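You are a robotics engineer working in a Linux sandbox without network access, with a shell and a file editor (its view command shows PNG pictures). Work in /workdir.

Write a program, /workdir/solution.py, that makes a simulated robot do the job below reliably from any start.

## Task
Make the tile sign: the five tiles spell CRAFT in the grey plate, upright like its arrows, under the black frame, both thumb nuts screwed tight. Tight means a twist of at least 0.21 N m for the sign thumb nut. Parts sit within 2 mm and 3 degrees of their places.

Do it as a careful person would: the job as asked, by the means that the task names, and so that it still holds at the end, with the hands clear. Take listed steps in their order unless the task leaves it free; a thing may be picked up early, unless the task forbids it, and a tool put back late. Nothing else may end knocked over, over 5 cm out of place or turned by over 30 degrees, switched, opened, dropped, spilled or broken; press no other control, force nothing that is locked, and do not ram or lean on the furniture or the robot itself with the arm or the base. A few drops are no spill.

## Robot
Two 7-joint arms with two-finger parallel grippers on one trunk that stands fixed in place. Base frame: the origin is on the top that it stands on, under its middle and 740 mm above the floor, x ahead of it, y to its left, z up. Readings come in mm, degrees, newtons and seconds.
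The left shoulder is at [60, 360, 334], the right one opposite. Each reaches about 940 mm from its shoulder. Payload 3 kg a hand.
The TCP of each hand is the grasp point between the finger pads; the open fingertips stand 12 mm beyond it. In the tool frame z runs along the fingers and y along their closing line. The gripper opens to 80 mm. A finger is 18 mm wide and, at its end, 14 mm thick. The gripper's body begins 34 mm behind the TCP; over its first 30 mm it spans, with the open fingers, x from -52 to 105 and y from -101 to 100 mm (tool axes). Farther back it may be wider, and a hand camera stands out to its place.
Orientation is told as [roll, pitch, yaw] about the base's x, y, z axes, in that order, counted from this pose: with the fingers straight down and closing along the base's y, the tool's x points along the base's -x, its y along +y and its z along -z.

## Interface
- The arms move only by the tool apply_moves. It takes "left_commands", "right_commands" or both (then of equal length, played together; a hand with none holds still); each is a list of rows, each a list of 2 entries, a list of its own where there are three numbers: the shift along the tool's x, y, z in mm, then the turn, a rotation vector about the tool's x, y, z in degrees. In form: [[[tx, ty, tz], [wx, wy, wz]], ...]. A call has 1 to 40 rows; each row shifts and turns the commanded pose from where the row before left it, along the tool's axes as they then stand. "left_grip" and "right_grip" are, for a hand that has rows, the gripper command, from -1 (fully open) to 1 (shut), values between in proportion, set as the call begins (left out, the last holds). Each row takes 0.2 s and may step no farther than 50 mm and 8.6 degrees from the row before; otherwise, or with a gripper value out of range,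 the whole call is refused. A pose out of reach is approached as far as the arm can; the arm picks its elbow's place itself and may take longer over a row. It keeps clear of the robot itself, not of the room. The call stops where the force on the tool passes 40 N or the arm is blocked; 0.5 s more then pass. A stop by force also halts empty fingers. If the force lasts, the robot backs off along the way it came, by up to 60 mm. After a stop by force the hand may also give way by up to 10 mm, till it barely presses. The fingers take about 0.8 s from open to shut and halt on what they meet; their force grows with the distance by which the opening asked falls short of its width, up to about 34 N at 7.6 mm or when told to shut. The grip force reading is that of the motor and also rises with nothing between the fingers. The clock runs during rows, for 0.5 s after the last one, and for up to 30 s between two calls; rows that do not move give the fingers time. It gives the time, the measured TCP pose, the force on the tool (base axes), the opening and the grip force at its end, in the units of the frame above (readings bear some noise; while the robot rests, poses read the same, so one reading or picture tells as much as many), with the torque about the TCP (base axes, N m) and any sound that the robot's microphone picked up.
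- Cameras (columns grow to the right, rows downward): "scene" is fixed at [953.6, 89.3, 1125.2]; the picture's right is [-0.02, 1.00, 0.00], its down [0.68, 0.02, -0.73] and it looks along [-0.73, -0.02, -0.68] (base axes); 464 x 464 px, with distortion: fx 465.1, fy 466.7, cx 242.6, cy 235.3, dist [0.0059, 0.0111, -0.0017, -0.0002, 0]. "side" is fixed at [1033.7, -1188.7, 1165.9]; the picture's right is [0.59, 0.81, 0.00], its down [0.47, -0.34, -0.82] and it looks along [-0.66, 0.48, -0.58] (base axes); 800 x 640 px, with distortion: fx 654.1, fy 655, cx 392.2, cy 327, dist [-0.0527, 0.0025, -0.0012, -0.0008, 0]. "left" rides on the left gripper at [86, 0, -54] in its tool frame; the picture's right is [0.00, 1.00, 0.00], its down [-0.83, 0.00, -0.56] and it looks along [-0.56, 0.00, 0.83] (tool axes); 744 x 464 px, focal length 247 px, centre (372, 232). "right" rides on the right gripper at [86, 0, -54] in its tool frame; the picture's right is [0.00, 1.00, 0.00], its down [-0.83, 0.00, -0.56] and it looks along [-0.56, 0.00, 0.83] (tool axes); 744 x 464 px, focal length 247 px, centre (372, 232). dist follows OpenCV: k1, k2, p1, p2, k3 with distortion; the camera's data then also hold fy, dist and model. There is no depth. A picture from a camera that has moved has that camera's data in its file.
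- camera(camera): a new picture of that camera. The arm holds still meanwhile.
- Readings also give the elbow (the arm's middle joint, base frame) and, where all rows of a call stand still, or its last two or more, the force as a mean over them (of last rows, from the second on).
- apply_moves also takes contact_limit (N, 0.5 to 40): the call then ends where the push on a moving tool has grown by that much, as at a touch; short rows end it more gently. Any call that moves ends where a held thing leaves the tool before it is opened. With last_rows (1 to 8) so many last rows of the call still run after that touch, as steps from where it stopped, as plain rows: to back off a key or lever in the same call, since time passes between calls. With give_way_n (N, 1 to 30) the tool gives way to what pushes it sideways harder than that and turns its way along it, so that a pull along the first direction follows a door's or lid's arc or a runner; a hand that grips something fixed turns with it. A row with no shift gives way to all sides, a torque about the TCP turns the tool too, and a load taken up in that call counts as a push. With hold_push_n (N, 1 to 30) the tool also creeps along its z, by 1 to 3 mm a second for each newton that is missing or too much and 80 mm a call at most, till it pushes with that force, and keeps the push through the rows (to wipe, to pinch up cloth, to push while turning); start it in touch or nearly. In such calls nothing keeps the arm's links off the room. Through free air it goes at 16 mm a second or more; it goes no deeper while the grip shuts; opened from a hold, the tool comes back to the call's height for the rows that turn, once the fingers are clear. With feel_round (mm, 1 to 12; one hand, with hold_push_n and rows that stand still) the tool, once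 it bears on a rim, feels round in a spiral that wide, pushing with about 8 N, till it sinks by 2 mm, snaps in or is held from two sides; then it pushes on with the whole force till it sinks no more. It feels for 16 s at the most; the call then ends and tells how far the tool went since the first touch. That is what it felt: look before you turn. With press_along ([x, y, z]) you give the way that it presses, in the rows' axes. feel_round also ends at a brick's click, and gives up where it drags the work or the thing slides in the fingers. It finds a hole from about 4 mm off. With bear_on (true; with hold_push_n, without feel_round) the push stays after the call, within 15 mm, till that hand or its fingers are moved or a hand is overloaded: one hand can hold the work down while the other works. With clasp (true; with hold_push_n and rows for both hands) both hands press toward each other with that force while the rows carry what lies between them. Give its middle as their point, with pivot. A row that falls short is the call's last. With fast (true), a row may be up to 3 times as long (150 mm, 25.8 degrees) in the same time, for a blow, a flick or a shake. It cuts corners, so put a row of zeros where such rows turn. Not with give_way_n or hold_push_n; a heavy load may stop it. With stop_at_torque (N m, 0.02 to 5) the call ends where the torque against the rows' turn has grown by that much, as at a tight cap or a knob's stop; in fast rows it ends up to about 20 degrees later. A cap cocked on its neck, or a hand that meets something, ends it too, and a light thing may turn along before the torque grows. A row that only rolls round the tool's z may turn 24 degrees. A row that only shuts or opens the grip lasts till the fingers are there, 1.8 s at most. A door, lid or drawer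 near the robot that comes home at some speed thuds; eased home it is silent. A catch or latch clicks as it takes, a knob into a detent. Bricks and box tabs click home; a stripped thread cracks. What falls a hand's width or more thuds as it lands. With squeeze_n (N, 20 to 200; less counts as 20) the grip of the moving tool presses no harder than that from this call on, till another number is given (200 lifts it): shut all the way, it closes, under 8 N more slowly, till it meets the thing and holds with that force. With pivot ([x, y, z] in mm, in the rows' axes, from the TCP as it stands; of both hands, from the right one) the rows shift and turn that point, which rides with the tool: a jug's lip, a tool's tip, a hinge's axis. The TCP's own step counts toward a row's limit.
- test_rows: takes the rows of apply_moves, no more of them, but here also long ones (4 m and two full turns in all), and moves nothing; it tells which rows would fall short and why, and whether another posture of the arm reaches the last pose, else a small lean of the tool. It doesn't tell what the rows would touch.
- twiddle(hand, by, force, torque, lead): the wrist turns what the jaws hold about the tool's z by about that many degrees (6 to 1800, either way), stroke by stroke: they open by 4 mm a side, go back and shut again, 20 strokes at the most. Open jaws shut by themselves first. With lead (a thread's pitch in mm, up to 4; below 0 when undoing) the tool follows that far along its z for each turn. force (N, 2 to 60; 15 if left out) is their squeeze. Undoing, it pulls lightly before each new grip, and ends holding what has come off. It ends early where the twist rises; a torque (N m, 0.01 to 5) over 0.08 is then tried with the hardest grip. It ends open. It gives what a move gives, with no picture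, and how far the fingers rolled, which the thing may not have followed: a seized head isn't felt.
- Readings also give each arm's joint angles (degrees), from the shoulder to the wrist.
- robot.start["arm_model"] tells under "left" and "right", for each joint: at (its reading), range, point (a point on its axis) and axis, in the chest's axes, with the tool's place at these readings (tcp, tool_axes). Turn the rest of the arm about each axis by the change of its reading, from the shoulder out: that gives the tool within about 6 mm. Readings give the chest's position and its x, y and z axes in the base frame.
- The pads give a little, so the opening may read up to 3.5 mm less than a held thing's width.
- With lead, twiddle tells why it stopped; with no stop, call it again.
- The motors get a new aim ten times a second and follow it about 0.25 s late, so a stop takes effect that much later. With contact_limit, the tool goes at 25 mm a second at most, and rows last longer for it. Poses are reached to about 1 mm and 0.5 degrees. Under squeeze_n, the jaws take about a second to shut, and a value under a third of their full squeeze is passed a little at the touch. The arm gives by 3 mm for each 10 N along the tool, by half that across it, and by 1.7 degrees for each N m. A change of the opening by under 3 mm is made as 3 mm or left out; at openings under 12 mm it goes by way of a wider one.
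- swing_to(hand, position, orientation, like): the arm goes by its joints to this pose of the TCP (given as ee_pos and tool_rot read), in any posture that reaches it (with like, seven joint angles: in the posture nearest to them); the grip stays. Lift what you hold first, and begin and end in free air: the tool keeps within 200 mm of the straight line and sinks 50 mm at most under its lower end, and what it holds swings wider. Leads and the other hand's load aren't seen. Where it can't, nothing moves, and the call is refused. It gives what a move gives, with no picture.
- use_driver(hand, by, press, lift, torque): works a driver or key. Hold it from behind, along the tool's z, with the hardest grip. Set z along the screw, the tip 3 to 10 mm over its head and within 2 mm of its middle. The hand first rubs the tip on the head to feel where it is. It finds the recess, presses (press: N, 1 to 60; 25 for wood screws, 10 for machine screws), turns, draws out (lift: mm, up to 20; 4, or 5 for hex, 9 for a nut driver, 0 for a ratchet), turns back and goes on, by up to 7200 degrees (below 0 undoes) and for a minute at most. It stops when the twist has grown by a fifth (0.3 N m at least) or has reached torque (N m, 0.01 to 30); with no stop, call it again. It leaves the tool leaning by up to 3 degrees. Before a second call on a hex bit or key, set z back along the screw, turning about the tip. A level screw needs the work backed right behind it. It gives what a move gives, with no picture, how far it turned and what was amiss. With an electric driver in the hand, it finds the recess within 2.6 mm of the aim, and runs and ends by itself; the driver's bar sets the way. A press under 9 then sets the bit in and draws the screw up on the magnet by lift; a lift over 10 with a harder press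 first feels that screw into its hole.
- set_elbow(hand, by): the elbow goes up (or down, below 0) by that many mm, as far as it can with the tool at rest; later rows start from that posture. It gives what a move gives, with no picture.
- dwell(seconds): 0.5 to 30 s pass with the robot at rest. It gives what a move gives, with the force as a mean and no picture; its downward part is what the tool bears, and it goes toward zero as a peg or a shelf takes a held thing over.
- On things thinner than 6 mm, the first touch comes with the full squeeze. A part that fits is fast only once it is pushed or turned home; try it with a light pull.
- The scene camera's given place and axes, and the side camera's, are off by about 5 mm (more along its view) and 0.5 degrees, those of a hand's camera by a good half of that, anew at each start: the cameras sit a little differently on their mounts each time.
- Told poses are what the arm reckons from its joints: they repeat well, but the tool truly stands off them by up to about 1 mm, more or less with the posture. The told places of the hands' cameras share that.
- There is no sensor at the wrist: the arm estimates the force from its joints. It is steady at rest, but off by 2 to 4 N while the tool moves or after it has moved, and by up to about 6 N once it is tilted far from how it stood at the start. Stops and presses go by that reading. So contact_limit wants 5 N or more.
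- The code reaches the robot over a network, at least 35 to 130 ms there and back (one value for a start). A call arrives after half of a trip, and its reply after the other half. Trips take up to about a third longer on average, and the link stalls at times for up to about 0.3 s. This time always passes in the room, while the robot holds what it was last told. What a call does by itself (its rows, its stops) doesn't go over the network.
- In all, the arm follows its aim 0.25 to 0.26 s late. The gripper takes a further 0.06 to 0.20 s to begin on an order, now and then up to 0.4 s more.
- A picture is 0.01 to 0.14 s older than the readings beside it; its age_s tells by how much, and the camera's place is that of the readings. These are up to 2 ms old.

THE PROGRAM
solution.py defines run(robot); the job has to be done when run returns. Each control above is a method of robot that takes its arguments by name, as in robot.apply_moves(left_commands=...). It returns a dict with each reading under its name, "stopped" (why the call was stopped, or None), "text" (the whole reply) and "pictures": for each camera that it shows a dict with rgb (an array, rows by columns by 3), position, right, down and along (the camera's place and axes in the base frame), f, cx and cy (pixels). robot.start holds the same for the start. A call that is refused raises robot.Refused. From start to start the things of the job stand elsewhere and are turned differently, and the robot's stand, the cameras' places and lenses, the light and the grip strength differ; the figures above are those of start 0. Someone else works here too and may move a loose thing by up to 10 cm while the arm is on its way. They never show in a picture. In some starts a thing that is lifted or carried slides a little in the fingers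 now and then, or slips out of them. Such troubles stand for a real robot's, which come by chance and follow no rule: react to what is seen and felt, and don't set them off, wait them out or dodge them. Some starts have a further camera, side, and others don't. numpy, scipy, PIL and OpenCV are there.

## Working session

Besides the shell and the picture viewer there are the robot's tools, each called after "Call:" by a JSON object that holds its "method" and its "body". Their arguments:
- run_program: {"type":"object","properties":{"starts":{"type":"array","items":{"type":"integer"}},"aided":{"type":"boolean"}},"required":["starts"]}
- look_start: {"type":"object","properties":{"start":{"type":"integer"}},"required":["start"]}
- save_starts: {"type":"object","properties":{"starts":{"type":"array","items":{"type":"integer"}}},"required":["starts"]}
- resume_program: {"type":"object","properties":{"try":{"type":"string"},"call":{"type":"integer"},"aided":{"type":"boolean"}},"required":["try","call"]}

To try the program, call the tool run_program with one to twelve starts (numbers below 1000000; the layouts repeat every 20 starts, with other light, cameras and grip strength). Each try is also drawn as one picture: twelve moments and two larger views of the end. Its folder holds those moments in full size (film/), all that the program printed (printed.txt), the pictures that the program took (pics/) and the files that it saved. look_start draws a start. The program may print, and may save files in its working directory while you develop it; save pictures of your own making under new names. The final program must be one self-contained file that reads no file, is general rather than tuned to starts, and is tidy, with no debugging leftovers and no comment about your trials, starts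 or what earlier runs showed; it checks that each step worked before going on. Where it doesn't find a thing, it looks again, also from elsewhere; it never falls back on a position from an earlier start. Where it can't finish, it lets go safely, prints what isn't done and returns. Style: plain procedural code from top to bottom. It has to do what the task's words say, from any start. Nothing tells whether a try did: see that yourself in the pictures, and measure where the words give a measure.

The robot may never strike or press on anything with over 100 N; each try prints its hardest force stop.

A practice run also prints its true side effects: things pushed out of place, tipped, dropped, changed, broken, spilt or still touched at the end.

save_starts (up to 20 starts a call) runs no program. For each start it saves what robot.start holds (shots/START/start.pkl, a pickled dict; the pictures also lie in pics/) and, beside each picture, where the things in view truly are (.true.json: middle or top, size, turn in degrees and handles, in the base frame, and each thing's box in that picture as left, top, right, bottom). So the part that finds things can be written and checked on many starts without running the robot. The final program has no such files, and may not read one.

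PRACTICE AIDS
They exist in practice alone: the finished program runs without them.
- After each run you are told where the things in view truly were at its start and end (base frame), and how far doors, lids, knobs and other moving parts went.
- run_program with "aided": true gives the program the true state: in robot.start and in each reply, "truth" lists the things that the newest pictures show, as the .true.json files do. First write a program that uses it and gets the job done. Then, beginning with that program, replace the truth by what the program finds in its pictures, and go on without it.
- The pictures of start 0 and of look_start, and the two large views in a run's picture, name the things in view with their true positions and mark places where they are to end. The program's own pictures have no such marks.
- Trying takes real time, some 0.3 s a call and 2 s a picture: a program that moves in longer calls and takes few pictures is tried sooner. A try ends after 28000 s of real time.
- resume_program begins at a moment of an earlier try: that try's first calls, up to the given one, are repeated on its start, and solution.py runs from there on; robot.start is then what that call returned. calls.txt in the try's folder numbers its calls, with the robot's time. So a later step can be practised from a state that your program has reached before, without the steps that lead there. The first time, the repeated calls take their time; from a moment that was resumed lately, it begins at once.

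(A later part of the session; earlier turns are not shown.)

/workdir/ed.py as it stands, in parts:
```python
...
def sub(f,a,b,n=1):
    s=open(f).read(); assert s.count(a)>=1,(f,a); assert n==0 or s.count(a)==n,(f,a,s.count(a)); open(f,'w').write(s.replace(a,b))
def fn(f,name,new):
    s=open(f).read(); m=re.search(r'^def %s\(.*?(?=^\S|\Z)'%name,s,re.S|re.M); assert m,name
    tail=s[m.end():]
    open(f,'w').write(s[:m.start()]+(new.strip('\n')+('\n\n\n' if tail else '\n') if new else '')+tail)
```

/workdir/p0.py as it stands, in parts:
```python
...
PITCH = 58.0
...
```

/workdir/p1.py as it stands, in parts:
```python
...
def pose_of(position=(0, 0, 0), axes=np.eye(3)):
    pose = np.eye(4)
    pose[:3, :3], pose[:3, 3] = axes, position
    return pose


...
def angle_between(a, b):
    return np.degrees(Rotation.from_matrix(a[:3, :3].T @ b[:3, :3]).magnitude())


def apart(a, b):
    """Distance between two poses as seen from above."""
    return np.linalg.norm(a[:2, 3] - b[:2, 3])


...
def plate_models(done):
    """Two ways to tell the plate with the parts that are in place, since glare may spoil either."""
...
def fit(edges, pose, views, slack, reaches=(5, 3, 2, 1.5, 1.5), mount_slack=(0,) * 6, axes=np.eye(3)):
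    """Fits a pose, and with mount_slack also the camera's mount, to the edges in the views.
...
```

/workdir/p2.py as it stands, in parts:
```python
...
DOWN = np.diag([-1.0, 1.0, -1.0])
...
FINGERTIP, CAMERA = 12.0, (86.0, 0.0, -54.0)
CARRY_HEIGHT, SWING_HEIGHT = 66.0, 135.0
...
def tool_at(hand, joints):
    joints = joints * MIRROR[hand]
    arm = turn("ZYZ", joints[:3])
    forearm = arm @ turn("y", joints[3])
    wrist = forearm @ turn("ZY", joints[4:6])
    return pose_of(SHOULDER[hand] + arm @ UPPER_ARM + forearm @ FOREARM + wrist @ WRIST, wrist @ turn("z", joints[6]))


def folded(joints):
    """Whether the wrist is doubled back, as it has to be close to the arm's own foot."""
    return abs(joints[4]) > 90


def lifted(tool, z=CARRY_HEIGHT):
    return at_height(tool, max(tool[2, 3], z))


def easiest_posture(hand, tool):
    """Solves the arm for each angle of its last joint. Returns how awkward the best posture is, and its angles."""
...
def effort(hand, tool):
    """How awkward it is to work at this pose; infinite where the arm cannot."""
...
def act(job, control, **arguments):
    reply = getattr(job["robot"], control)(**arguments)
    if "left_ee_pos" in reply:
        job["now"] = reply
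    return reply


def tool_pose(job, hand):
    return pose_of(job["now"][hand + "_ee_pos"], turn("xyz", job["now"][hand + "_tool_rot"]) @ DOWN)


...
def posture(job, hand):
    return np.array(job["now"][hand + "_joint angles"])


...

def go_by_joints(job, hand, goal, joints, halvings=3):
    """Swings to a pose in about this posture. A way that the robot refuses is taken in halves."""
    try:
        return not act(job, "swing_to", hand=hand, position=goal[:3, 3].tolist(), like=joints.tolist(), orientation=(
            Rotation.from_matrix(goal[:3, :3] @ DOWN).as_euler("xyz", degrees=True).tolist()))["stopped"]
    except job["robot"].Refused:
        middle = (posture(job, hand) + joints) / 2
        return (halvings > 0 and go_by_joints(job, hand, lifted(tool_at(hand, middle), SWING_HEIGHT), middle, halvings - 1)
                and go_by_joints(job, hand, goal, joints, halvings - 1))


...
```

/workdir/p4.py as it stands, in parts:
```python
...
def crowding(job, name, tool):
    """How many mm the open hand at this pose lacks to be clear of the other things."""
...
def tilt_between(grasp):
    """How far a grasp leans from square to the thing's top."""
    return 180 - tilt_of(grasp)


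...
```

```bash
cd /workdir && cat p3.py
```

```text
# ---------------------------------------------------------------- finding things

LOOKOUTS = [(460, 300, 300, 180), (460, 30, 300, 180), (400, 280, 300, 0), (400, 120, 280, 90), (420, 330, 280, -90),
            (400, 0, 300, 0), (380, 380, 200, 160)]
TABLE_MIDDLE, TABLE_RADIUS, TABLE_CELL = np.array([400.0, 0.0, 0.0]), 500.0, 5.0


def solid(name):
    if name in NUTS:
        return np.array([(x, y, z) for x, y in circle(NUT_RADIUS + 0.5)[::4] for z in (0, -NUT_DISC - 2)])
    if name in ("plate", "frame"):
        return block(176, 42.5, PLATE_TOP if name == "plate" else FRAME_THICK)
    return block(TILE_HALF, TILE_HALF, TILE_THICK)


def edges_of(job, name):
    if name in NUTS:
        return nut_edges()
    if name == "plate":
        return np.vstack(plate_models(job["done"]))
    return frame_edges() if name == "frame" else letter_edges(name)


def look(job, hand):
    picture = act(job, "camera", camera=hand)["pictures"][hand]
    return make_view(picture, tool_pose(job, hand), opening(job, hand), job["mount"][hand])


def right_colour(name, pose, view):
    if name in NUTS:
        spots, hue, leeway, vivid = circle(9.0), 46, 20, 0.2
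    elif name in HUES:
        spots, hue, leeway, vivid = outline(rectangle(22, 22), 4.0)[:, :2], HUES[name], 28, 0.15
    elif name == "frame":
        spots = outline(rectangle(148, RAIL_MIDDLE), 10.0)[:, :2]
    else:
        return True
    pixels = project(view, carry(pose, np.column_stack([spots, np.zeros(len(spots))])))[None]
    colours = sample(view["image"], pixels)[sample(view["free"], pixels, cv2.INTER_NEAREST) > 0]
    if len(colours) < len(spots) / 2:
        return False
    if name == "frame":
        return np.mean(colours.max(1) < 0.85 * np.median(view["image"].max(2))) > 0.6
    hues, saturations, _ = cv2.cvtColor(colours[None] / 255, cv2.COLOR_RGB2HSV)[0].T
    return np.mean((np.abs((hues - hue + 180) % 360 - 180) < leeway) & (saturations > vivid)) > 0.45


def leaning(tilts, directions, yaws):
    return [turn("z", way) @ turn("y", tilt) @ turn("z", yaw - way)
            for tilt in tilts for way in np.arange(0, 360, 360 / directions) for yaw in yaws]


def guesses(job, name, view, centre, radius):
    """Batches of rough poses of a thing near centre, the cheap and likely ones first."""
    edges = edges_of(job, name)
    cell = float(np.clip(np.linalg.norm(camera_of(view)[0] - centre) / 170, 1.2, 2.0))
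    if name in NUTS:
        for spot in brass_spots(view, centre, radius, 5):
            yield (sightings(view, edges, [np.eye(3)], spot, 16, cell * 0.6, 2)
                   + sightings(view, edges, leaning((25, 45, 65), 12, [0]), spot, 16, cell * 0.6, 3))
    elif name in HUES:
        edges = np.vstack([edges, outline(rectangle(TILE_HALF, TILE_HALF), 3.3)])
        yield sightings(view, edges, leaning([0], 1, range(0, 360, 10)), centre, radius, cell, 4)
        if radius < 200:
            yield sightings(view, edges, leaning((20, 40), 8, range(0, 360, 12)), centre, radius, cell, 4)
    elif name == "plate":
        yaws = yaw_of(job["where"][name]) + np.arange(-60, 61, 2) if name in job["where"] else range(0, 360, 2)
        yield sightings(view, edges, leaning([0], 1, yaws), centre, radius, 3, 5)
    else:
        level = sightings(view, edges, leaning([0], 1, range(0, 180, 2)), centre, radius, 3, 5)
        yield level
        for pose in level[:3]:
            turns = [turn("ZYX", (yaw_of(pose) + yaw, pitch, roll)) for yaw in range(-10, 11, 2)
                     for pitch in (-6, -3, 0, 3, 6) for roll in range(-24, 25, 6)]
            yield sightings(view, edges, turns, pose[:3, 3], 30, 3, 2)


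def refine(job, name, pose, views):
    """The pose that fits the views best near the given one, and how well it does; level unless it clearly leans."""
    if name == "plate":
        calibrated = np.any(views[0]["mount"])
        pose = at_height(pose, PLATE_TOP) if calibrated else pose
        slack = (6, 6, 0.15, 0.05, 0.05, 3) if calibrated else (6, 6, 4, 0.2, 0.2, 3)
        fits = [fit(edges, pose, views, slack, (7, 4, 2, 1.5, 1.5)) for edges in plate_models(job["done"])]
        return max(((pose, share * min(count / 24, 1) - 0.1 * rank) for rank, (pose, _, share, count) in enumerate(fits)),
                   key=lambda pair: pair[1])
    edges, spin = edges_of(job, name), 0.01 if name in NUTS else 6
    reaches = (8, 6, 4, 3, 2, 1.5, 1.5) if name == "frame" else (4, 3, 2, 1.5, 1.5)
    flat, _, flat_share, flat_count = fit(edges, levelled(pose), views, (6, 6, 6, 0, 0, spin), reaches)
    start = flat if tilt_of(pose) < 1 else pose
    tilted, _, share, count = fit(edges, start, views, (6, 6, 6, 8, 8, spin), reaches)
    if tilt_of(tilted) < (1.5 if name == "frame" else 4) or flat_share > share - 0.04 and tilt_of(tilted) < 14:
        tilted, share, count = flat, flat_share, flat_count
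    return tilted, share * (count >= (14 if name in NUTS else 22))


def plausible(job, name, pose, view):
    """Whether a thing can lie so: on the table, its top in sight, in its own colour and not inside another."""
    sight = camera_of(view)[0] - pose[:3, 3]
    twin = job["where"].get(NUTS[name == NUTS[0]] if name in NUTS else "plate" if name == "frame" else None)
    return (-5 < pose[2, 3] < 62 and sight @ pose[:3, 2] > 0.25 * np.linalg.norm(sight) and right_colour(name, pose, view)
            and (twin is None or apart(twin, pose) > 22 or name == "frame" and pose[2, 3] > twin[2, 3] + 8))


def spot(job, name, view, centre, radius, leniency=0.0):
    """Where a thing is in this view, within radius of centre, or None. Of two poses that look alike, the flatter."""
    found, enough = [], (0.56 if name == "frame" else 0.8 if name in HUES else 0.72) - leniency
    for batch in guesses(job, name, view, np.array(centre, float), radius):
        for guess in batch:
            pose, share = refine(job, name, guess, [view])
            if share > enough and plausible(job, name, pose, view):
                found.append((share - tilt_of(pose) / 500, pose))
        if found and max(share for share, _ in found) > (1 + enough) / 2:
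            break
    return max(found, key=lambda pair: pair[0])[1] if found else None


def note_bare_table(job, view):
    _, colours, free = from_above(view, TABLE_MIDDLE, TABLE_RADIUS, TABLE_CELL)
    greenness = np.log((colours[..., 1] + 12) / (colours[..., 0] + 12))
    bare = greenness > np.percentile(greenness[free > 0], 75) - 0.18
    job["bare"] += np.where(bare, 1, -2) * (free > 0)


def survey(job, names):
    """Looks over the table from one lookout after another, beginning at a new one each time, until these things
    are found. On a second round a poorer likeness will do, since a close look always follows."""
    for name in names:
        job["where"].pop(name, None)
    lookouts = np.roll(LOOKOUTS, -next(job["surveys"]), 0)
    for leniency, (x, y, z, yaw), hand in itertools.product((0, 0.12), lookouts, HANDS):
        missing = [name for name in names if name not in job["where"]]
        if not missing:
            break
        post = pointing_down((x, y * SIDE[hand], z), yaw * SIDE[hand])
        if y < 300 or apart(job["aim"][other(hand)], post) < 480:
            park(job, other(hand))
        if not swing(job, hand, post):
            continue
        view = look(job, hand)
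        note_bare_table(job, view)
        for name in missing:
            pose = spot(job, name, view, (390, post[1, 3], PLATE_TOP if name == "plate" else 22), 300, leniency)
            if pose is not None:
                job["where"][name] = pose
    return all(name in job["where"] for name in names)


def calibrate(job, hand):
    """Finds how the hand's camera sits on its mount, from views of the plate all round."""
    park(job, other(hand))
    plate, views, poses = job["where"]["plate"], [], []
    away = -SIDE[hand] * np.sign(plate[1, 0])
    rounds = [[pointing_down((*carry(plate, (away * along, 0, 0))[:2], SWING_HEIGHT), yaw_of(plate) + spin + offset)
               for along, spin in ((0, 90), (70, 0), (70, -90), (0, 180))] for offset in (0, 22, -22, 45)]
    for post in min(rounds, key=lambda posts: sum(min(effort(hand, post), 20) for post in posts)):
        if swing(job, hand, post):
            view = look(job, hand)
            pose = spot(job, "plate", view, plate[:3, 3], 40)
            if pose is not None:
                views.append(view)
                poses.append(pose)
    if len(views) < 3:
        return False
    terms = np.vstack([np.hstack([np.eye(3)[:, :2], -view["told"][1].T]) for view in views])
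    seen = np.concatenate([pose[:3, 3] - (0, 0, PLATE_TOP) for pose in poses])
    x, y, *shift = np.linalg.lstsq(terms, seen, rcond=None)[0]
    views = [dict(view, mount=view["mount"] + (*shift, 0, 0, 0)) for view in views]
    plate = pose_of((x, y, PLATE_TOP), levelled(poses[0])[:3, :3])
    plate, mount, share, _ = fit(plate_models(job["done"])[0], plate, views, (3, 3, 0, 0, 0, 2),
                                 mount_slack=(3, 3, 3, 0.3, 0.3, 0.3))
    if share < 0.8:
        return False
    job["mount"][hand], job["where"]["plate"] = mount, plate
    return True
```

```bash
cd /workdir && sed -n 1,330p p4.py
```

```text
# ---------------------------------------------------------------- picking up

def width_of(name):
    return 2 * NUT_RADIUS if name in NUTS else RAIL_WIDTH if name == "frame" else 2 * TILE_HALF


def grasps(name, pose):
    """The ways to hold a thing: the tool's pose in the thing's frame, and whether it can be fitted held so."""
    if name == "frame":
        return [(pointing_down((0, rail, FINGERTIP - depth), yaw), True)
                for rail in (-RAIL_MIDDLE, RAIL_MIDDLE) for yaw in (0, 180) for depth in (10.0, 4.8)]
    if name in HUES:
        depth, yaws = 8.5, [(yaw, yaw % 180 == 0) for yaw in range(0, 360, 90)]
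    elif tilt_of(pose) < 12:
        depth, yaws = 9.0, [(yaw - yaw_of(pose), True) for yaw in range(0, 360, 30)]
    else:
        uphill = np.degrees(np.arctan2(pose[2, 1], pose[2, 0]))
        depth, yaws = 7.0, [(uphill + half + skew, skew == 0) for half in (0, 180) for skew in range(-40, 41, 8)]
    ways = []
    for yaw, square in yaws:
        grasp = pointing_down((0, 0, 0), yaw)
        tool = pose @ grasp
        lean = np.degrees(np.arctan2(tool[2, 0], -tool[2, 2]))
        for kept in {float(np.clip(lean, -most / 3, most)) for most in (30, 18, 6)}:
            bent = grasp @ pose_of(axes=turn("y", kept - lean))
            bent = pose_of((0, 0, -depth), bent[:3, :3]) @ pose_of((0, 0, -FINGERTIP))
            ways.append((bent, square and abs(lean - kept) < 3))
    return ways


def crowding(job, name, tool):
    """How many mm the open hand at this pose lacks to be clear of the other things."""
    inner = width_of(name) / 2
    points = carry(tool, [(x, side * y, FINGERTIP) for x in (-9, 0, 9) for side in (-1, 1)
                          for y in np.linspace(inner + 1, inner + 20, 4)]
                   + [(x, y, -34) for x in np.linspace(-52, 105, 6) for y in np.linspace(-100, 100, 9)])
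    lack = max(16 - points[24:, 2].min(), -0.5 - points[:24, 2].min(), 0)
    for neighbour, pose in job["where"].items():
        if neighbour != name and neighbour not in job["held"].values():
            local, extent = carry(np.linalg.inv(pose), points), solid(neighbour).max(0)
            gap = (np.linalg.norm(local[:, :2], axis=1) - extent[0] if neighbour in NUTS
                   else (np.abs(local[:, :2]) - extent[:2]).max(1))
            lack = max(lack, np.minimum(3 - gap, 1 - local[:, 2]).max())
    return lack


def studs_free(job):
    return [end for end in (-1, 1) if end not in job["screwed"].values()]


def over_stud(job, hand, end):
    """The best tool pose for setting a nut on this stud, and its effort."""
    plate = job["where"]["plate"]
    position = (*stud_tip(job, end)[:2, 3], NUT_VIEW_HEIGHT)
    tools = [pointing_down(position, yaw_of(plate) + spin) for spin in (60, 120, -60, -120)]
    return min(((effort(hand, tool), tool) for tool in tools), key=lambda pair: pair[0])


def place_of(job, name, pose=None):
    """Where a tile or the frame belongs; the frame the way round that is nearer to pose."""
    plate = job["where"]["plate"]
    if name in HUES:
        return plate @ pocket(name)
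    return plate @ pose_of((0, 0, TILE_THICK + FRAME_THICK), turn("z", 180 * (pose[:3, 0] @ plate[:3, 0] < 0)))


def effort_to_fit(job, hand, name, pose, grasp):
    if name in NUTS:
        return min(over_stud(job, hand, end)[0] for end in studs_free(job))
    tool = place_of(job, name, pose) @ grasp
    cost = effort(hand, tool)
    if name == "frame" and np.isfinite(cost + effort(hand, pose @ grasp)):
        cost += 100 * (np.ptp([easiest_posture(hand, end)[1][6] for end in (tool, pose @ grasp)]) > 150)
    return cost


def choose_grasp(job, name):
    """The easiest hand and grasp that the robot can reach, and whether the thing can go straight to its place."""
    pose, options = job["where"][name], []
    for hand in HANDS:
        for grasp, fits in grasps(name, pose):
            tool = pose @ grasp
            onward = effort_to_fit(job, hand, name, pose, grasp) if fits else np.inf
            failures = sum(who == hand and angle_between(tool, old) < 20 and apart(tool, old) < 25
                           for who, old in job["failed"])
            cost = (effort(hand, tool) + min(onward, 14) + 4 * crowding(job, name, tool) + 8 * failures
                    + 0.3 * (hand in job["parked"]) + 0.2 * tilt_between(grasp) + 0.2 * grasp[2, 3] + 8 * abs(tool[2, 1]))
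            if np.isfinite(cost):
                options.append((cost, hand, grasp, onward < 14))
    for _, hand, grasp, direct in sorted(options, key=lambda option: option[0]):
        park(job, other(hand))
        if np.isfinite(effort(hand, near_view(pose @ grasp))) and some_posture_reaches(job, hand, pose @ grasp):
            return hand, grasp, direct
    return None


def tilt_between(grasp):
    """How far a grasp leans from square to the thing's top."""
    return 180 - tilt_of(grasp)


def near_view(tool):
    """From where the hand takes a close look at what it is to grasp."""
    return shifted(tool, -tool[:3, 2] * max(CARRY_HEIGHT - tool[2, 3], 30) / -tool[2, 2])


def across(hand, pose):
    """From where the hand sees all of the plate or the frame."""
    return min((pointing_down((*pose[:2, 3], SWING_HEIGHT), yaw_of(pose) + spin) for spin in (90, -90)),
               key=lambda tool: effort(hand, tool))


def facing_view(hand, pose, tool):
    """This tool pose if its camera faces the top of a thing, or else one that does."""
    def facing(post):
        sight = carry(post, CAMERA) - pose[:3, 3]
        return sight @ pose[:3, 2] / np.linalg.norm(sight)

    if facing(tool) > 0.5:
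        return tool
    posts = [clear_above(hand, pointing_down(pose[:3, 3], yaw), np.zeros(7)) for yaw in range(0, 360, 45)]
    return min(posts, key=lambda post: effort(hand, post) - 20 * facing(post))


def look_closely(job, hand, name):
    """Finds a thing again from where the hand is, or from nearby. Forgets its place if it is not found."""
    old = job["where"].pop(name)
    for post in viewpoints(hand, job["aim"][hand]):
        if post is job["aim"][hand] or travel(job, hand, post):
            view = look(job, hand)
            for radius in (25, 140):
                pose = spot(job, name, view, old[:3, 3], radius)
                if pose is not None:
                    job["where"][name] = pose
                    return pose
    return None


def matching(name, pose, old):
    """The same pose of a symmetric thing, turned to be like the old one."""
    spins = np.arange(0, 360, 2) if name in NUTS else (0, 180) if name == "frame" else (0,)
    return min((pose @ pose_of(axes=turn("z", spin)) for spin in spins), key=lambda new: angle_between(new, old))


def holding(job, hand):
    name = job["held"][hand]
    return name is not None and abs(opening(job, hand) - width_of(name)) < 4.5


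def let_go(job, hand):
    """Notes where the held thing is or has fallen, opens the fingers a little and draws the hand back."""
    pose = held_pose(job, hand)
    job["where"][job["held"][hand]] = pose if holding(job, hand) else at_height(levelled(pose), 18)
    job["held"][hand] = None
    set_fingers(job, hand, opening(job, hand) + 12)
    follow(job, hand, [near_view(job["aim"][hand])], 20.0)


def pick_up(job, name):
    """One attempt to grasp a thing. Returns the hand and whether it can go straight to its place, or None."""
    choice = choose_grasp(job, name)
    if choice is None:
        del job["where"][name]
        return None
    hand, grasp, direct = choice
    old = job["where"][name]
    job["failed"].append((hand, old @ grasp))
    set_fingers(job, hand, width_of(name) + 13)
    post = across(hand, old) if name == "frame" else facing_view(hand, old, near_view(old @ grasp))
    pose = look_closely(job, hand, name) if travel(job, hand, post) else None
    if pose is None:
        return None
    pose = matching(name, pose, old)
    tool = pose @ grasp
    if apart(pose, old) > 14 or angle_between(pose, old) > 9:
        job["failed"].pop()
        return None
    if not travel(job, hand, near_view(tool)) or not within_reach(job, hand, [tool]):
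        return None
    stopped = follow(job, hand, [tool @ pose_of((0, 0, -14))], 15.0)
    stopped = stopped or follow(job, hand, [tool], 4.0, contact_limit=7)
    if stopped and np.linalg.norm(tool_pose(job, hand)[:3, 3] - tool[:3, 3]) > 2.5:
        follow(job, hand, [near_view(tool)], 20.0)
        return None
    set_fingers(job, hand, 0)
    middle = carry(np.linalg.inv(tool_pose(job, hand)), pose[:3, 3])
    middle[1] = np.linalg.inv(grasp)[1, 3]
    job["held"][hand], job["grasp"][hand] = name, np.linalg.inv(pose_of(middle, grasp[:3, :3].T))
    if not holding(job, hand):
        let_go(job, hand)
        return None
    job["failed"].pop()
    return hand, direct


def held_pose(job, hand):
    return tool_pose(job, hand) @ np.linalg.inv(job["grasp"][hand])


def see_in_hand(job, hand, view):
    """Measures how a tile or nut lies in the fingers, between which it can only slide and tip."""
    name, expected, axes = job["held"][hand], held_pose(job, hand), view["tool"][:3, :3]
    edges = edges_of(job, name)

    def fitted(guess, tip):
        return fit(edges, guess, [view], (4, 1, 3, 0.2, tip, 0.2), (6, 4, 2, 1.5, 1.5), axes=axes)

    pose, _, share, count = fitted(expected, 5)
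    least = 12 if name in NUTS else 22
    if share < 0.85 or count < least:
        turns = [axes @ turn("y", pitch) @ axes.T @ expected[:3, :3] for pitch in range(-45, 46, 6)]
        fits = [fitted(guess, 5) for slid in (0, 6)
                for guess in sightings(view, edges, turns, expected[:3, 3] + slid * axes[:, 2], 30, 1.0, 3)]
        pose, _, share, count = max(fits + [(pose, None, share, count)], key=lambda result: result[2])
    if share < 0.7 or count < least:
        return False
    if name in NUTS and angle_between(pose, expected) < 5:
        pose = fitted(pose_of(pose[:3, 3], expected[:3, :3]), 0.2)[0]
    job["grasp"][hand] = np.linalg.inv(pose) @ view["tool"]
    return True


# ---------------------------------------------------------------- putting down

def free_spot(job, hand, room):
    """A place on the bare table that both arms reach and that has this much room round it."""
    steps = np.arange(-TABLE_RADIUS, TABLE_RADIUS + 1, TABLE_CELL)
    points = TABLE_MIDDLE + np.stack(np.broadcast_arrays(steps[None], steps[:, None], 0.0), -1)
    bare = (job["bare"] > 0).astype(np.uint8)
    for name, pose in job["where"].items():
        if name not in job["held"].values():
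            cells = (carry(pose, solid(name))[:, :2] - points[0, 0, :2]) / TABLE_CELL
            cv2.fillConvexPoly(bare, cv2.convexHull(np.round(cells).astype(np.int32)), 0)
    clearance = cv2.distanceTransform(cv2.medianBlur(bare, 3), cv2.DIST_L2, 5) * TABLE_CELL
    reach = [np.linalg.norm(points[..., :2] - SHOULDER[side][:2], axis=2) for side in HANDS]
    cost = (20 * np.maximum(room - clearance, 0) + 0.3 * np.linalg.norm(points - job["aim"][hand][:3, 3], axis=2)
            + sum(10 * np.maximum(350 - far, 0) + 2 * np.maximum(far - 700, 0) for far in reach))
    return points.reshape(-1, 3)[np.argmin(cost)]


def set_down(job, hand):
    """Lays what the hand holds on a free part of the table, or else back where it came from."""
    name, grasp = job["held"][hand], job["grasp"][hand]
    height = NUT_HEIGHT if name in NUTS else FRAME_THICK if name == "frame" else TILE_THICK
    position = free_spot(job, hand, 70) + (0, 0, height)
    lean = np.clip(np.degrees(np.arctan2(grasp[2, 0], -grasp[2, 2])), -8, 25)
    tools = []
    for spin in range(0, 360, 30):
        axes = turn("z", heading(job["aim"][hand]) + spin) @ DOWN @ turn("y", lean)
        tools.append(pose_of(position - axes @ np.linalg.inv(grasp)[:3, 3], axes))
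    tools.sort(key=lambda tool: effort(hand, tool) + angle_between(tool, job["aim"][hand]) / 100)
    for tool in ([] if name == "frame" else tools[:3]) + [job["where"][name] @ grasp]:
        if not holding(job, hand) or travel(job, hand, lifted(tool)):
            break
    if holding(job, hand) and apart(job["aim"][hand], tool) < 3:
        follow(job, hand, [shifted(tool, (0, 0, 16))], 15.0)
    for _ in range(3):
        before = tool_pose(job, hand)[2, 3]
        if not holding(job, hand) or sink(job, hand, tool[2, 3] - 3) < 5 or before - tool_pose(job, hand)[2, 3] < 1.5:
            break
    let_go(job, hand)


def see_plate(job, view):
    """Updates the plate's pose from a view, and tells whether it was seen. Its pockets look alike from nearby,
    so a plate that has been moved is only sought from high up."""
    old = job["where"]["plate"]
    pose, share = refine(job, "plate", old, [view])
    if share < (0.55 if apart(pose, old) < 2 else 0.75):
        pose = spot(job, "plate", view, old[:3, 3], 150) if view["tool"][2, 3] > SWING_HEIGHT else None
    if pose is not None:
        job["where"]["plate"] = levelled(pose)
    return pose is not None


def seated(job, name, pose):
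    place, play = place_of(job, name, pose), 3.0 if name == "frame" else 1.8
    return apart(pose, place) < play and angle_between(pose, place) < 2.8 and abs(pose[2, 3] - place[2, 3]) < 2.2


def sight_load(job, hand, tool):
    """Carries a tile or nut to this pose and looks at it and at the plate. Tells whether it is held well enough."""
    name, load_seen, plate_seen = job["held"][hand], False, False
    for post in viewpoints(hand, tool):
        if not travel(job, hand, post) or not holding(job, hand):
            return False
        view = look(job, hand)
        load_seen = see_in_hand(job, hand, view) or load_seen
        plate_seen = plate_seen or see_plate(job, hiding(view, carry(held_pose(job, hand), solid(name))))
        if load_seen and plate_seen:
            grasp = job["grasp"][hand]
            return (tilt_between(grasp) < 9 and abs(grasp[0, 3]) < 6 and 0 < grasp[2, 3] < FINGERTIP - 1
                    and (post is tool or travel(job, hand, tool) and holding(job, hand)))
    return False


def lay_tile(job, hand):
    """Carries the held tile over its pocket, lines it up by eye and sets it in. Tells whether it came so far."""
    letter = job["held"][hand]
    for _ in range(4):
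        planned = place_of(job, letter) @ job["grasp"][hand]
        if not sight_load(job, hand, at_height(planned, CARRY_HEIGHT)):
            return False
        goal = place_of(job, letter) @ job["grasp"][hand]
        if apart(goal, planned) > 10:
            continue
        line_up(job, hand, shifted(goal, (0, 0, 12)))
        if sink(job, hand, goal[2, 3] - 0.5, 7) < 4.5 and holding(job, hand):
            let_go(job, hand)
            return True
    return False


def check_tile(job, hand, letter):
    """Tells whether the tile lies in its pocket."""
    for post in viewpoints(hand, job["aim"][hand]):
        if post is job["aim"][hand] or travel(job, hand, post):
            view = look(job, hand)
            pose = spot(job, letter, view, job["where"][letter][:3, 3], 20)
            if pose is not None:
                job["where"][letter] = pose
                if see_plate(job, hiding(view, carry(pose, solid(letter)))):
                    return seated(job, letter, pose)
    return False


def watch_plate(job, hand, holder):
    """Posts an open hand beyond the plate's end, clear of the holder's place, and has it look along the plate."""
```

```bash
cd /workdir && sed -n '331,$p' p4.py
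```

```text
    plate = job["where"]["plate"]
    outward = plate[:3, 0] * np.sign(plate[1, 0]) * SIDE[hand]
    distance = 215 if holder[:3, 0] @ outward < 0 else 265
    set_fingers(job, hand, 80)
    for height in (90, 135, 180):
        posts = [pointing_down(plate[:3, 3] + distance * outward + side * plate[:3, 1] + (0, 0, height),
                               np.degrees(np.arctan2(-outward[1], -outward[0]))) for side in (0, -30, 30, -60, 60, -90, 90)]
        posts = sorted(posts, key=lambda post: effort(hand, post) + apart(post, posts[0]) / 20)
        if any(travel(job, hand, post) for post in posts[:3]) and see_plate(
                job, hiding(look(job, hand), carry(held_pose(job, other(hand)), solid("frame")))):
            return True
    return False


def see_frame_in_hand(job, hand):
    """Has the other hand measure how the frame lies in this one's fingers."""
    tool = tool_pose(job, hand)
    view = hiding(look(job, other(hand)), carry(tool, [(x, y, z) for x, y in rectangle(30, 104) for z in (-32, -120)]))
    view = hiding(view, carry(tool, [(x, y, z) for x, y in rectangle(12, 32) for z in (13, -34)]))
    expected, edges = held_pose(job, hand), frame_edges_end_on()
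    fits = [fit(edges, expected @ pose_of((slide, 0, -drop), turn("y", tip)), [view], (2, 1, 0.3, 0.1, 1, 0.5),
                (4, 2.5, 1.5, 1.5), axes=expected[:3, :3])
            for slide in (0, -3, 3) for drop in (0, 3, 6) for tip in (0, -1.5, 1.5, -3, 3)]
    pose, _, share, count = max(fits, key=lambda result: result[2] - 0.02 * angle_between(result[0], expected)
                                - 0.015 * np.linalg.norm(result[0][:3, 3] - expected[:3, 3]))
    if share < 0.5 or count < 12:
        return False
    job["grasp"][hand] = np.linalg.inv(pose) @ tool
    return True


def beside_plate(job, hand):
    """Where the hand can hold the frame level without hiding the plate."""
    plate, frame = job["where"]["plate"], levelled(held_pose(job, hand))
    tool = at_height(frame @ job["grasp"][hand], CARRY_HEIGHT)
    offset = (frame[:3, 3] - plate[:3, 3]) @ plate[:3, 1]
    return tool if abs(offset) > 110 else min((shifted(tool, (to - offset) * plate[:3, 1]) for to in (-135, 135)),
                                              key=lambda pose: effort(hand, pose))


def lay_frame(job, hand):
    """Threads the held frame on both studs while the other hand watches. Tells whether it came so far."""
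    aside, clear = beside_plate(job, hand), STUD_TOP - PLATE_TOP - TILE_THICK

    def goal():
        return place_of(job, "frame", held_pose(job, hand)) @ job["grasp"][hand]

    for along in (0, 0, 1.0, -1.0, 0, 1.8, -1.8):
        if not travel(job, hand, aside) or not holding(job, hand):
            return False
        if not watch_plate(job, other(hand), goal()):
            return False
        if not travel(job, hand, at_height(goal(), CARRY_HEIGHT)) or not holding(job, hand):
            return False
        for height, leeway in ((7, 0.5), (2.5, 0.13)):
            if not see_frame_in_hand(job, hand):
                return False
            line_up(job, hand, shifted(goal(), along * job["where"]["plate"][:3, 0] + (0, 0, clear + height)), leeway)
        if sink(job, hand, goal()[2, 3] + clear - 6) > 2.5 or not see_frame_in_hand(job, hand):
            continue
        if tilt_of(held_pose(job, hand)) > 0.9:
            continue
        sink(job, hand, max(goal()[2, 3] - 0.3, PLATE_TOP + TILE_THICK + FINGERTIP + 0.5), 8)
        let_go(job, hand)
        return True
    return False


def check_frame(job, hand, name):
    """Tells whether the frame lies flat on the tiles with the word in the middle of its window."""
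    park(job, other(hand))
    word = plate_models([*WORD, name])[0]
    for post in viewpoints(hand, across(hand, job["where"]["plate"])):
        if travel(job, hand, post):
            view = look(job, hand)
            pose = spot(job, name, view, job["where"][name][:3, 3], 25)
            plate, _, share, count = fit(word, job["where"]["plate"], [view], (6, 6, 0.3, 0, 0, 3), (7, 4, 2, 1.5, 1.5))
            if pose is not None:
                job["where"][name] = pose
                if share > 0.55 and count > 24:
                    job["where"]["plate"] = plate
                    return seated(job, name, pose)
    return False


# ---------------------------------------------------------------- the nuts

PROBES = [(0, 0), (1.2, 0), (-1.2, 0), (0.6, 1), (-0.6, -1), (-0.6, 1), (0.6, -1), (1.8, 1), (-1.8, -1), (-1.8, 1),
          (1.8, -1), (0, 2), (0, -2)]
NUT_SEATED = PLATE_TOP + TILE_THICK + FRAME_THICK + NUT_HEIGHT
NUT_VIEW_HEIGHT, NUT_OPENING, STROKE, LEAD = 78.0, 41.0, 240.0, 1.0
TIGHT, SQUEEZE = 0.21, 26.0


def stud_tip(job, end):
    return job["where"]["plate"] @ pose_of((end * STUD_AT, 0, STUD_TOP - PLATE_TOP))


def set_nut(job, hand):
    """Carries the held nut over a free stud, feels it onto the stud and lets go. Tells whether it came so far."""
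    end = min(studs_free(job), key=lambda end: over_stud(job, hand, end)[0])
    for _ in range(4):
        planned = over_stud(job, hand, end)[1]
        if not sight_load(job, hand, planned):
            return False
        goal = pose_of(stud_tip(job, end)[:3, 3] + (0, 0, NUT_HEIGHT), levelled(held_pose(job, hand))[:3, :3])
        goal = goal @ job["grasp"][hand]
        if apart(goal, planned) > 10:
            continue
        for x, y in PROBES:
            line_up(job, hand, goal @ pose_of((x, y, -3.5)))
            short = sink(job, hand, goal[2, 3] - 9, 9)
            if not holding(job, hand):
                return False
            if short < 5.5:
                let_go(job, hand)
                return True
    return False


def mid_stroke(hand, nut):
    """The tool over a nut with the arm's last joint in the middle of its range."""
    bearing = np.degrees(np.arctan2(*(nut[1::-1, 3] - SHOULDER[hand][1::-1])))
    return pointing_down((*nut[:2, 3], NUT_VIEW_HEIGHT), bearing + SIDE[hand] * (JOINT_LOW[6] + JOINT_HIGH[6]) / 2)


def turning_hand(job, name):
    """The hand that has the most room to turn this nut."""
    nut = job["where"][name]
    return min(HANDS, key=lambda hand: effort(hand, mid_stroke(hand, nut)) + 0.3 * (hand in job["parked"])
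               + max(430 - from_shoulder(hand, nut), 0) / 20)


def roll(job, hand, width, by, step=24.0, descent=0.0, **options):
    """Sets the fingers, then turns the tool about its own axis, clockwise above 0. Returns why it stopped, or None."""
    count = int(abs(by) / step) + 1
    rows = [STILL, [[0.0, 0.0, descent], [0.0, 0.0, 0.0]]] + [[[0.0, 0.0, 0.0], [0.0, 0.0, by / count]]] * count
    stopped = act(job, "apply_moves", **{hand + "_commands": rows, hand + "_grip": 1 - width / 40}, **options)["stopped"]
    goal = job["aim"][hand] @ pose_of((0, 0, descent), turn("z", by))
    job["aim"][hand] = tool_pose(job, hand) if stopped else goal
    return stopped


def roll_to(job, hand, middle, angle):
    """Turns the open hand to this angle, clockwise from the middle of its stroke."""
    return roll(job, hand, NUT_OPENING, angle - ((heading(middle) - heading(job["aim"][hand]) + 180) % 360 - 180))


def above_nut(job, hand, name):
    return apart(job["aim"][hand], job["where"][name]) < 12 and abs(job["aim"][hand][2, 3] - NUT_VIEW_HEIGHT) < 5


def see_on_stud(job, hand, name):
    """Places a nut on a stud by looking at it from two sides. Tells whether it is there."""
    nut, views = levelled(job["where"][name]), []
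    middle = mid_stroke(hand, nut)
    park(job, other(hand))
    if not above_nut(job, hand, name) and not travel(job, hand, middle):
        return False
    for angle in (75, -75):
        roll_to(job, hand, middle, angle)
        views.append(look(job, hand))
    starts = [guess for rise in (0, 3, 6) for view in views
              for guess in sightings(view, nut_edges(), [np.eye(3)], (*nut[:2, 3], NUT_SEATED + rise), 20, 0.7, 1)]
    fits = [fit(nut_edges(), start, views, (4, 4, 4, 0, 0, 0), (7, 4, 2, 1.5, 1.5)) for start in [nut] + starts]
    share, pose = max(((share * (-2.5 < pose[2, 3] - NUT_SEATED < 9), pose) for pose, _, share, _ in fits),
                      key=lambda pair: pair[0])
    if share > 0.5:
        job["where"][name] = pose
        any(see_plate(job, hiding(view, carry(pose, solid(name)))) for view in views)
    return share > 0.5


def check_nut(job, _, name):
    """Tells whether the nut is on a stud, and notes on which."""
    hand = turning_hand(job, name)
    end = min(studs_free(job), key=lambda end: apart(job["where"][name], stud_tip(job, end)))
    if see_on_stud(job, hand, name) and apart(job["where"][name], stud_tip(job, end)) < 6:
        job["screwed"][name] = end
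    else:
        look_closely(job, hand, name)
    return name in job["screwed"]


def twist_borne(job, hand):
    """Turns the nut a little further and lets go. Returns the twist that the tool sheds as it does."""
    roll(job, hand, 0, 7.5, 4.0)
    loaded = job["now"][hand + "_moment"][2]
    set_fingers(job, hand, NUT_OPENING)
    return loaded - job["now"][hand + "_moment"][2]


def screw_down(job, hand, middle):
    """Runs the nut between the fingers down, stroke by stroke, in a grip that slips before the plate would turn
    along. Squeezes harder only if it slips too soon. Tells whether the nut bears the twist asked for."""
    lowest, squeeze = NUT_SEATED + 2, SQUEEZE
    strokes = int(np.ceil((job["aim"][hand][2, 3] - lowest) / LEAD * 360 / STROKE)) + 1
    for spare in range(1 - strokes, 6):
        descent = float(np.clip(job["aim"][hand][2, 3] - lowest, 0, LEAD * STROKE / 360))
        if (roll_to(job, hand, middle, -STROKE / 2) or roll(job, hand, 0, STROKE, descent=descent, squeeze_n=squeeze)
                or abs(opening(job, hand) - 2 * NUT_RADIUS) > 4.5):
            return False
        if spare < 0 or roll_to(job, hand, middle, 0):
            continue
        most = 0.0
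        for _ in range(7):
            most = max(most, twist_borne(job, hand))
            if most > 1.15 * TIGHT:
                return True
        squeeze += 3 * (most > TIGHT / 2)
    return False


def tighten(job, name):
    """Screws down a nut that is on its stud. Tells whether it is tight and sits on the frame."""
    hand = turning_hand(job, name)
    seen = above_nut(job, hand, name)
    for _ in range(3):
        if not seen and not see_on_stud(job, hand, name):
            continue
        nut = job["where"][name]
        grip = pointing_down((*nut[:2, 3], max(nut[2, 3], NUT_SEATED) + 2), heading(job["aim"][hand]))
        line_up(job, hand, shifted(grip, (0, 0, 13)))
        tight = sink(job, hand, grip[2, 3]) < 2 and screw_down(job, hand, mid_stroke(hand, nut))
        set_fingers(job, hand, NUT_OPENING, squeeze_n=200)
        follow(job, hand, [at_height(job["aim"][hand], NUT_VIEW_HEIGHT)], 20.0)
        seen = see_on_stud(job, hand, name)
        if tight and seen and job["where"][name][2, 3] < NUT_SEATED + 2:
            return True
    return False


# ---------------------------------------------------------------- the job

def bring(job, name, fit_in, check):
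    """Brings a thing to its place, finding it anew whenever it has been moved or has slipped."""
    for _ in range(20):
        if name not in job["where"] and not survey(job, [name]):
            return False
        picked = pick_up(job, name)
        if picked is None:
            continue
        hand, direct = picked
        if direct and fit_in(job, hand):
            if check(job, hand, name):
                return True
        else:
            set_down(job, hand)
            look_closely(job, hand, name)
    return False


def begin(robot):
    job = {"robot": robot, "now": robot.start, "where": {}, "done": [], "screwed": {}, "failed": [], "parked": set(),
           "surveys": itertools.count(),
           "held": dict.fromkeys(HANDS), "grasp": {}, "mount": {hand: np.zeros(6) for hand in HANDS},
           "bare": np.zeros((int(2 * TABLE_RADIUS / TABLE_CELL) + 1,) * 2, int)}
    job["aim"] = {hand: tool_pose(job, hand) for hand in HANDS}
    return job


def get_ready(job):
    """Finds the parts and calibrates both hand cameras on the plate."""
    survey(job, ["plate", "frame", *WORD, *NUTS])
    for hand in HANDS:
        if not any(("plate" in job["where"] and not again or survey(job, ["plate"])) and calibrate(job, hand)
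                   for again in range(3)):
            return False
    return True


def assemble(job):
    for name in [*WORD, "frame", *NUTS]:
        if name in job["done"]:
            continue
        if name in NUTS:
            done = bring(job, name, set_nut, check_nut) and tighten(job, name)
        elif name == "frame":
            done = bring(job, name, lay_frame, check_frame)
        else:
            done = bring(job, name, lay_tile, check_tile)
        if not done:
            return
        job["done"].append(name)


def run(robot):
    job = begin(robot)
    try:
        if get_ready(job):
            assemble(job)
    except robot.Refused as refusal:
        print("A call was refused:", refusal)
    for hand in HANDS:
        if holding(job, hand):
            set_down(job, hand)
    for hand in HANDS:
        park(job, hand)
    left = [name for name in [*WORD, "frame", *NUTS] if name not in job["done"]]
    print("Not done: " + ", ".join(left) if left else "The sign is made.")
```

```bash
cd /workdir && mkdir -p bak && cp p0.py p1.py p2.py p3.py p4.py bak/ && cat ed.py && cat dbg.py && cat > e70.py <<'EOF'
from ed import *
sub('p4.py','''            failures = sum(who == hand and angle_between(tool, old) < 20 and apart(tool, old) < 25
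                           for who, old in job["failed"])
            cost = (effort(hand, tool) + min(onward, 14) + 4 * crowding(job, name, tool) + 8 * failures
                    + 0.3 * (hand in job["parked"]) + 0.2 * tilt_between(grasp) + 0.2 * grasp[2, 3] + 8 * abs(tool[2, 1]))
            if np.isfinite(cost):
                options.append((cost, hand, grasp, onward < 14))
''','''            failures = sum(2 + 6 * (angle_between(tool, old) < 20) for who, old in job["failed"]
                           if who == hand and apart(tool, old) < 25)
            cost = (effort(hand, tool) + min(onward, 14) + 4 * crowding(job, name, tool) + failures
                    + 0.3 * (hand in job["parked"]) + 0.2 * (tilt_between(grasp) + grasp[2, 3]) + 8 * abs(tool[2, 1]))
            if np.isfinite(cost):
                options.append((cost + 1.5 * folded(easiest_posture(hand, tool)[1]), hand, grasp, onward < 14))
''')
sub('p4.py','''    if stopped and np.linalg.norm(tool_pose(job, hand)[:3, 3] - tool[:3, 3]) > 2.5:
''','''    if stopped and np.linalg.norm(tool_pose(job, hand)[:3, 3] - tool[:3, 3]) > 0.45 * (FINGERTIP - grasp[2, 3]):
''')
sub('p3.py','''    plate, mount, share, _ = fit(plate_models(job["done"])[0], plate, views, (3, 3, 0, 0, 0, 2),
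                                 mount_slack=(3, 3, 3, 0.3, 0.3, 0.3))
''','''    fits = [fit(plate_models(job["done"])[0], plate @ pose_of((pockets * PITCH, 0, 0)), views, (3, 3, 0, 0, 0, 2),
                mount_slack=(3, 3, 3, 0.3, 0.3, 0.3)) for pockets in (0, -1, 1)]
    plate, mount, share, _ = max(fits, key=lambda result: result[2])
''')
fn('p2.py','go_by_joints','''def go_by_joints(job, hand, goal, joints):
    """Swings to a pose in about this posture. Of a way that the robot refuses, a part is taken first."""
    part = 1.0
    for _ in range(14):
        like = posture(job, hand) + part * (joints - posture(job, hand))
        pose = goal if part == 1 else lifted(tool_at(hand, like), SWING_HEIGHT)
        angles = Rotation.from_matrix(pose[:3, :3] @ DOWN).as_euler("xyz", degrees=True)
        try:
            stopped = act(job, "swing_to", hand=hand, position=pose[:3, 3].tolist(), orientation=angles.tolist(),
                          like=like.tolist())["stopped"]
        except job["robot"].Refused:
            part /= 2
            continue
        if stopped or part == 1:
            return not stopped
        part = 1.0
    return False
''')
EOF
python3 e70.py && ./mk.sh && grep -n "REFUSED" runs/035_start27/printed.txt | cut -c1-330 | head -40
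```

```text
import re
def sub(f,a,b,n=1):
    s=open(f).read(); assert s.count(a)>=1,(f,a); assert n==0 or s.count(a)==n,(f,a,s.count(a)); open(f,'w').write(s.replace(a,b))
def fn(f,name,new):
    s=open(f).read(); m=re.search(r'^def %s\(.*?(?=^\S|\Z)'%name,s,re.S|re.M); assert m,name
    tail=s[m.end():]
    open(f,'w').write(s[:m.start()]+(new.strip('\n')+('\n\n\n' if tail else '\n') if new else '')+tail)


# ---- debug wrapper
import pickle as _pk, time as _time
np.set_printoptions(suppress=True, linewidth=200, precision=2)
_D = {'depth': 0, 'n': 0, 'calls': 0, 'job': None}
def _f(x):
    if isinstance(x, np.ndarray) and x.shape == (4, 4):
        if x[2, 2] < 0: return 'T[%.1f %.1f %.1f|%.1f t%.1f]' % (*x[:3, 3], heading(x), 180 - tilt_of(x))
        return 'P[%.1f %.1f %.1f|%.1f t%.1f]' % (*x[:3, 3], yaw_of(x), tilt_of(x))
    if isinstance(x, np.ndarray): return str(x) if x.size < 9 else 'arr'
    if isinstance(x, dict): return 'v%d' % x.get('id', -1) if 'image' in x else ''
    if isinstance(x, (list, tuple)): return '(' + ' '.join(_f(y) for y in x) + ')'
    if isinstance(x, float): return '%.2f' % x
    return '' if callable(x) else str(x)[:70]
def _trace(name, enter=False, extra=None):
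    fn = globals().get(name)
    if fn is None: return
    def w(*a, **k):
        if enter: print(' ' * _D['depth'] + '>' + name, ' '.join(_f(x) for x in a))
        _D['depth'] += 1
        try: r = fn(*a, **k)
        finally: _D['depth'] -= 1
        print(' ' * _D['depth'] + name, '' if enter else ' '.join(_f(x) for x in a), '=', _f(r), extra(*a) if extra else '')
        return r
    globals()[name] = w
def _tn(r): return [(x['centre'][2], x['yaw']) for x in r.get('truth') or [] if 'nut' in x['name'] and x['centre'][2] > 28]
_act = act
def act(job, control, **k):
    _D['job'] = job; _D['calls'] += 1
    try: r = _act(job, control, **k)
    except job['robot'].Refused as e:
        print(' ' * _D['depth'] + '#%d REFUSED' % _D['calls'], control, e); raise
    if control == 'test_rows':
        if 'fall short' in r['text'] and 'another posture' not in r['text'] or 'fall short' in r['text'] and len(list(k.values())[0]) > 1: print(' ' * _D['depth'] + '#%d test' % _D['calls'], r['text'][:170])
    elif control != 'camera':
        h = k.get('hand') or ('left' if 'left_commands' in k else 'right')
        snd = [l for l in r['text'].split('\n') if 'sound' in l or 'heard' in l or 'micro' in l]
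        print(' ' * _D['depth'] + '#%d %.0fs %s %s' % (_D['calls'], r['clock'], h[0], control[:5]), _f(tool_pose(job, h)), 'w%.1f' % opening(job, h), 'q', np.round(r[h + '_joint angles']).astype(int), 'E', np.round(r[h + '_elbow']).astype(int), 'F', r[h + '_ft_force'], 'M%.2f' % r[h + '_moment'][2], 'G%.0f' % r[h + '_gripper_force'], _tn(r) if 'stop_at_torque' in k or k.get(h + '_grip') == 1 else '', ('STOP ' + r['stopped'][:110]) if r['stopped'] else '', *snd)
        if control == 'twiddle': print('   TW', k, r[h + '_moment'], [l for l in r['text'].split('\n') if not l.startswith(('left_', 'right_', 'chest', 'clock'))])
    return r
_look = look
def look(job, hand):
    v = _look(job, hand); v['id'] = _D['calls']
    tr = job['now'].get('truth')
    _pk.dump(dict({k: x for k, x in v.items() if k not in ('image', 'free')}, hand=hand, opening=opening(job, hand), job={k: x for k, x in job.items() if k not in ('robot', 'now', 'bare', 'surveys')}, n=_D['calls'], jpg=cv2.imencode('.png', np.round(v['image']).astype(np.uint8))[1], truth=tr), open('v%03d.pkl' % _D['calls'], 'wb'))
    return v
for _n in ('bring', 'pick_up', 'survey', 'set_down', 'lay_tile', 'lay_frame', 'set_nut', 'tighten', 'screw_down', 'turn_over'): _trace(_n, True)
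for _n in ('spot', 'choose_grasp', 'check_tile', 'check_frame', 'check_nut', 'twist_borne', 'see_on_stud', 'sink', 'line_up', 'sight_load'): _trace(_n)
_trace('calibrate', True, lambda job, hand: (job['mount'][hand], _f(job['where'].get('plate'))))
_trace('see_frame_in_hand', False, lambda job, hand: _f(job['grasp'][hand]) + _f(held_pose(job, hand)) + str([(x['centre'], x['yaw'], x['tilt']) for x in job['now'].get('truth') or [] if x['name'] in ('sign frame', 'sign plate')]))
_trace('see_in_hand', False, lambda job, hand, v: _f(job['grasp'][hand]))
_trace('see_plate', False, lambda job, *a: _f(job['where'].get('plate')))
_fit = fit
def fit(*a, **k):
    import sys
    r = _fit(*a, **k); who = sys._getframe(1).f_code.co_name
    if who not in ('refine', '<listcomp>'): print(' ' * _D['depth'] + 'fit', who, _f(a[2]), _f(r[0]), '%.2f' % r[2], r[3])
    return r
_run = run
def run(robot):
    t = _time.time()
    try: _run(robot)
    finally:
        job = _D['job']
        if job: _pk.dump({k: x for k, x in job.items() if k not in ('robot', 'now', 'surveys')}, open('job.pkl', 'wb'))
        print(' ' * 3000)
        print('END', job and job['done'], job and job['screwed'], _D['calls'], 'calls', int(_time.time() - t), 's')
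114:   #93 REFUSED swing_to it found no way there; nothing moved
115:   #94 REFUSED swing_to it found no way there; nothing moved
117:   #96 REFUSED swing_to it found no way there; nothing moved
233:   #175 REFUSED swing_to it found no way there; nothing moved
234:   #176 REFUSED swing_to it found no way there; nothing moved
236:   #178 REFUSED swing_to it found no way there; nothing moved
238:   #180 REFUSED swing_to it found no way there; nothing moved
242:  #181 REFUSED swing_to it found no way there; nothing moved
243:  #182 REFUSED swing_to it found no way there; nothing moved
```

```bash
cd /workdir && cat an.py; cat lg lq seg; ls runs | tail -20; ls runs/035_start27
```

```text
import sys,glob,re
for rd in sorted(sum([glob.glob('/workdir/runs/%s*'%a) for a in sys.argv[1:]],[])):
    out=[];cur='ready';ev=[]
    def flush():
        global ev
        if ev:
            c=[]
            for e in ev:
                if c and c[-1][0]==e: c[-1][1]+=1
                else: c.append([e,1])
            out.append(cur+':'+','.join(e+('*%d'%n if n>1 else '') for e,n in c))
        ev=[]
    first=True
    for l in open(rd+'/printed.txt'):
        s=l.strip()
        if s.startswith('>bring') or s.startswith('>tighten'):
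            flush(); cur=('t-' if 'tighten' in s else '')+s.split()[1]
        elif 'held thing left' in s: ev.append('DROP')
        elif 'REFUSED' in s: ev.append('refused')
        elif s.startswith('pick_up') and 'None' in s: ev.append('repick')
        elif s.startswith('>set_down'): ev.append('down')
        elif s.startswith('>survey') and cur!='ready': ev.append('survey')
        elif re.match(r'(see_in_hand|see_plate|see_frame_in_hand|check_\w+|see_on_stud|calibrate|screw_down|lay_\w+|set_nut) .*= False',s): ev.append('!'+s.split()[0])
        elif s.startswith('spot') and '140 = None' in s: ev.append('unseen')
        elif s.startswith('sink') and cur in('frame','first','second') : ev.append('sink%.1f'%float(s.split()[-1]))
        elif 'STOP' in s and 'the force on the' not in s: ev.append('STOP['+s.split('STOP')[1][:50]+']')
        elif s.startswith('twist_borne'): ev.append('tw')
    flush()
    print(rd.split('/')[-1],' | '.join(out))
#!/bin/bash
grep -v '^ *$' /workdir/runs/$1/printed.txt | sed 's/ E \[[^]]*\]//; s/stopped in row/row/; s/the force on the tool changed by as much as/touch/' | cut -c1-${2:-175}
#!/bin/bash
# quiet log: no plain moves
/workdir/lg $1 ${2:-190} | grep -v '^ *#[0-9]* [0-9]*s . \(apply\|swing\).*G[0-9]* *\(\[.*\]\)* *$' | grep -v '^ *fit \|line_up\|^ *>\(lay\|pick\|set_nut\)'
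#!/bin/bash
# seg RUN FROM TO [width]
/workdir/lg $1 230 | grep -v '^ *fit\|line_up\|^ *$' | sed -n "/$2/,/$3/p" | sed 's/ M-*[0-9.]* G/ G/; s/STOP row/ST/; s/touch was asked.*//' | cut -c1-${4:-170}
030_start8
031_start18
032_start18
033_start1
033_start13
033_start14
033_start16
033_start17
033_start18
033_start20
033_start6
034_start18
035_start22
035_start23
035_start24
035_start25
035_start27
035_start28
035_start38
035_start40
calls.txt
film
film.png
job.pkl
pics
printed.txt
solution.py
v003.pkl
v005.pkl
v008.pkl
v010.pkl
v012.pkl
v014.pkl
v017.pkl
v019.pkl
v021.pkl
v023.pkl
v029.pkl
v040.pkl
v045.pkl
v058.pkl
v072.pkl
v085.pkl
v102.pkl
v108.pkl
v116.pkl
v125.pkl
v131.pkl
v139.pkl
v148.pkl
v154.pkl
v160.pkl
v167.pkl
v193.pkl
v198.pkl
v207.pkl
v217.pkl
v224.pkl
v233.pkl
v239.pkl
v244.pkl
v258.pkl
v261.pkl
v268.pkl
v285.pkl
v288.pkl
v291.pkl
v308.pkl
v311.pkl
v314.pkl
v322.pkl
v330.pkl
v336.pkl
v341.pkl
v346.pkl
v355.pkl
v371.pkl
v373.pkl
v418.pkl
v420.pkl
v428.pkl
v437.pkl
v444.pkl
v446.pkl
v480.pkl
v482.pkl
```

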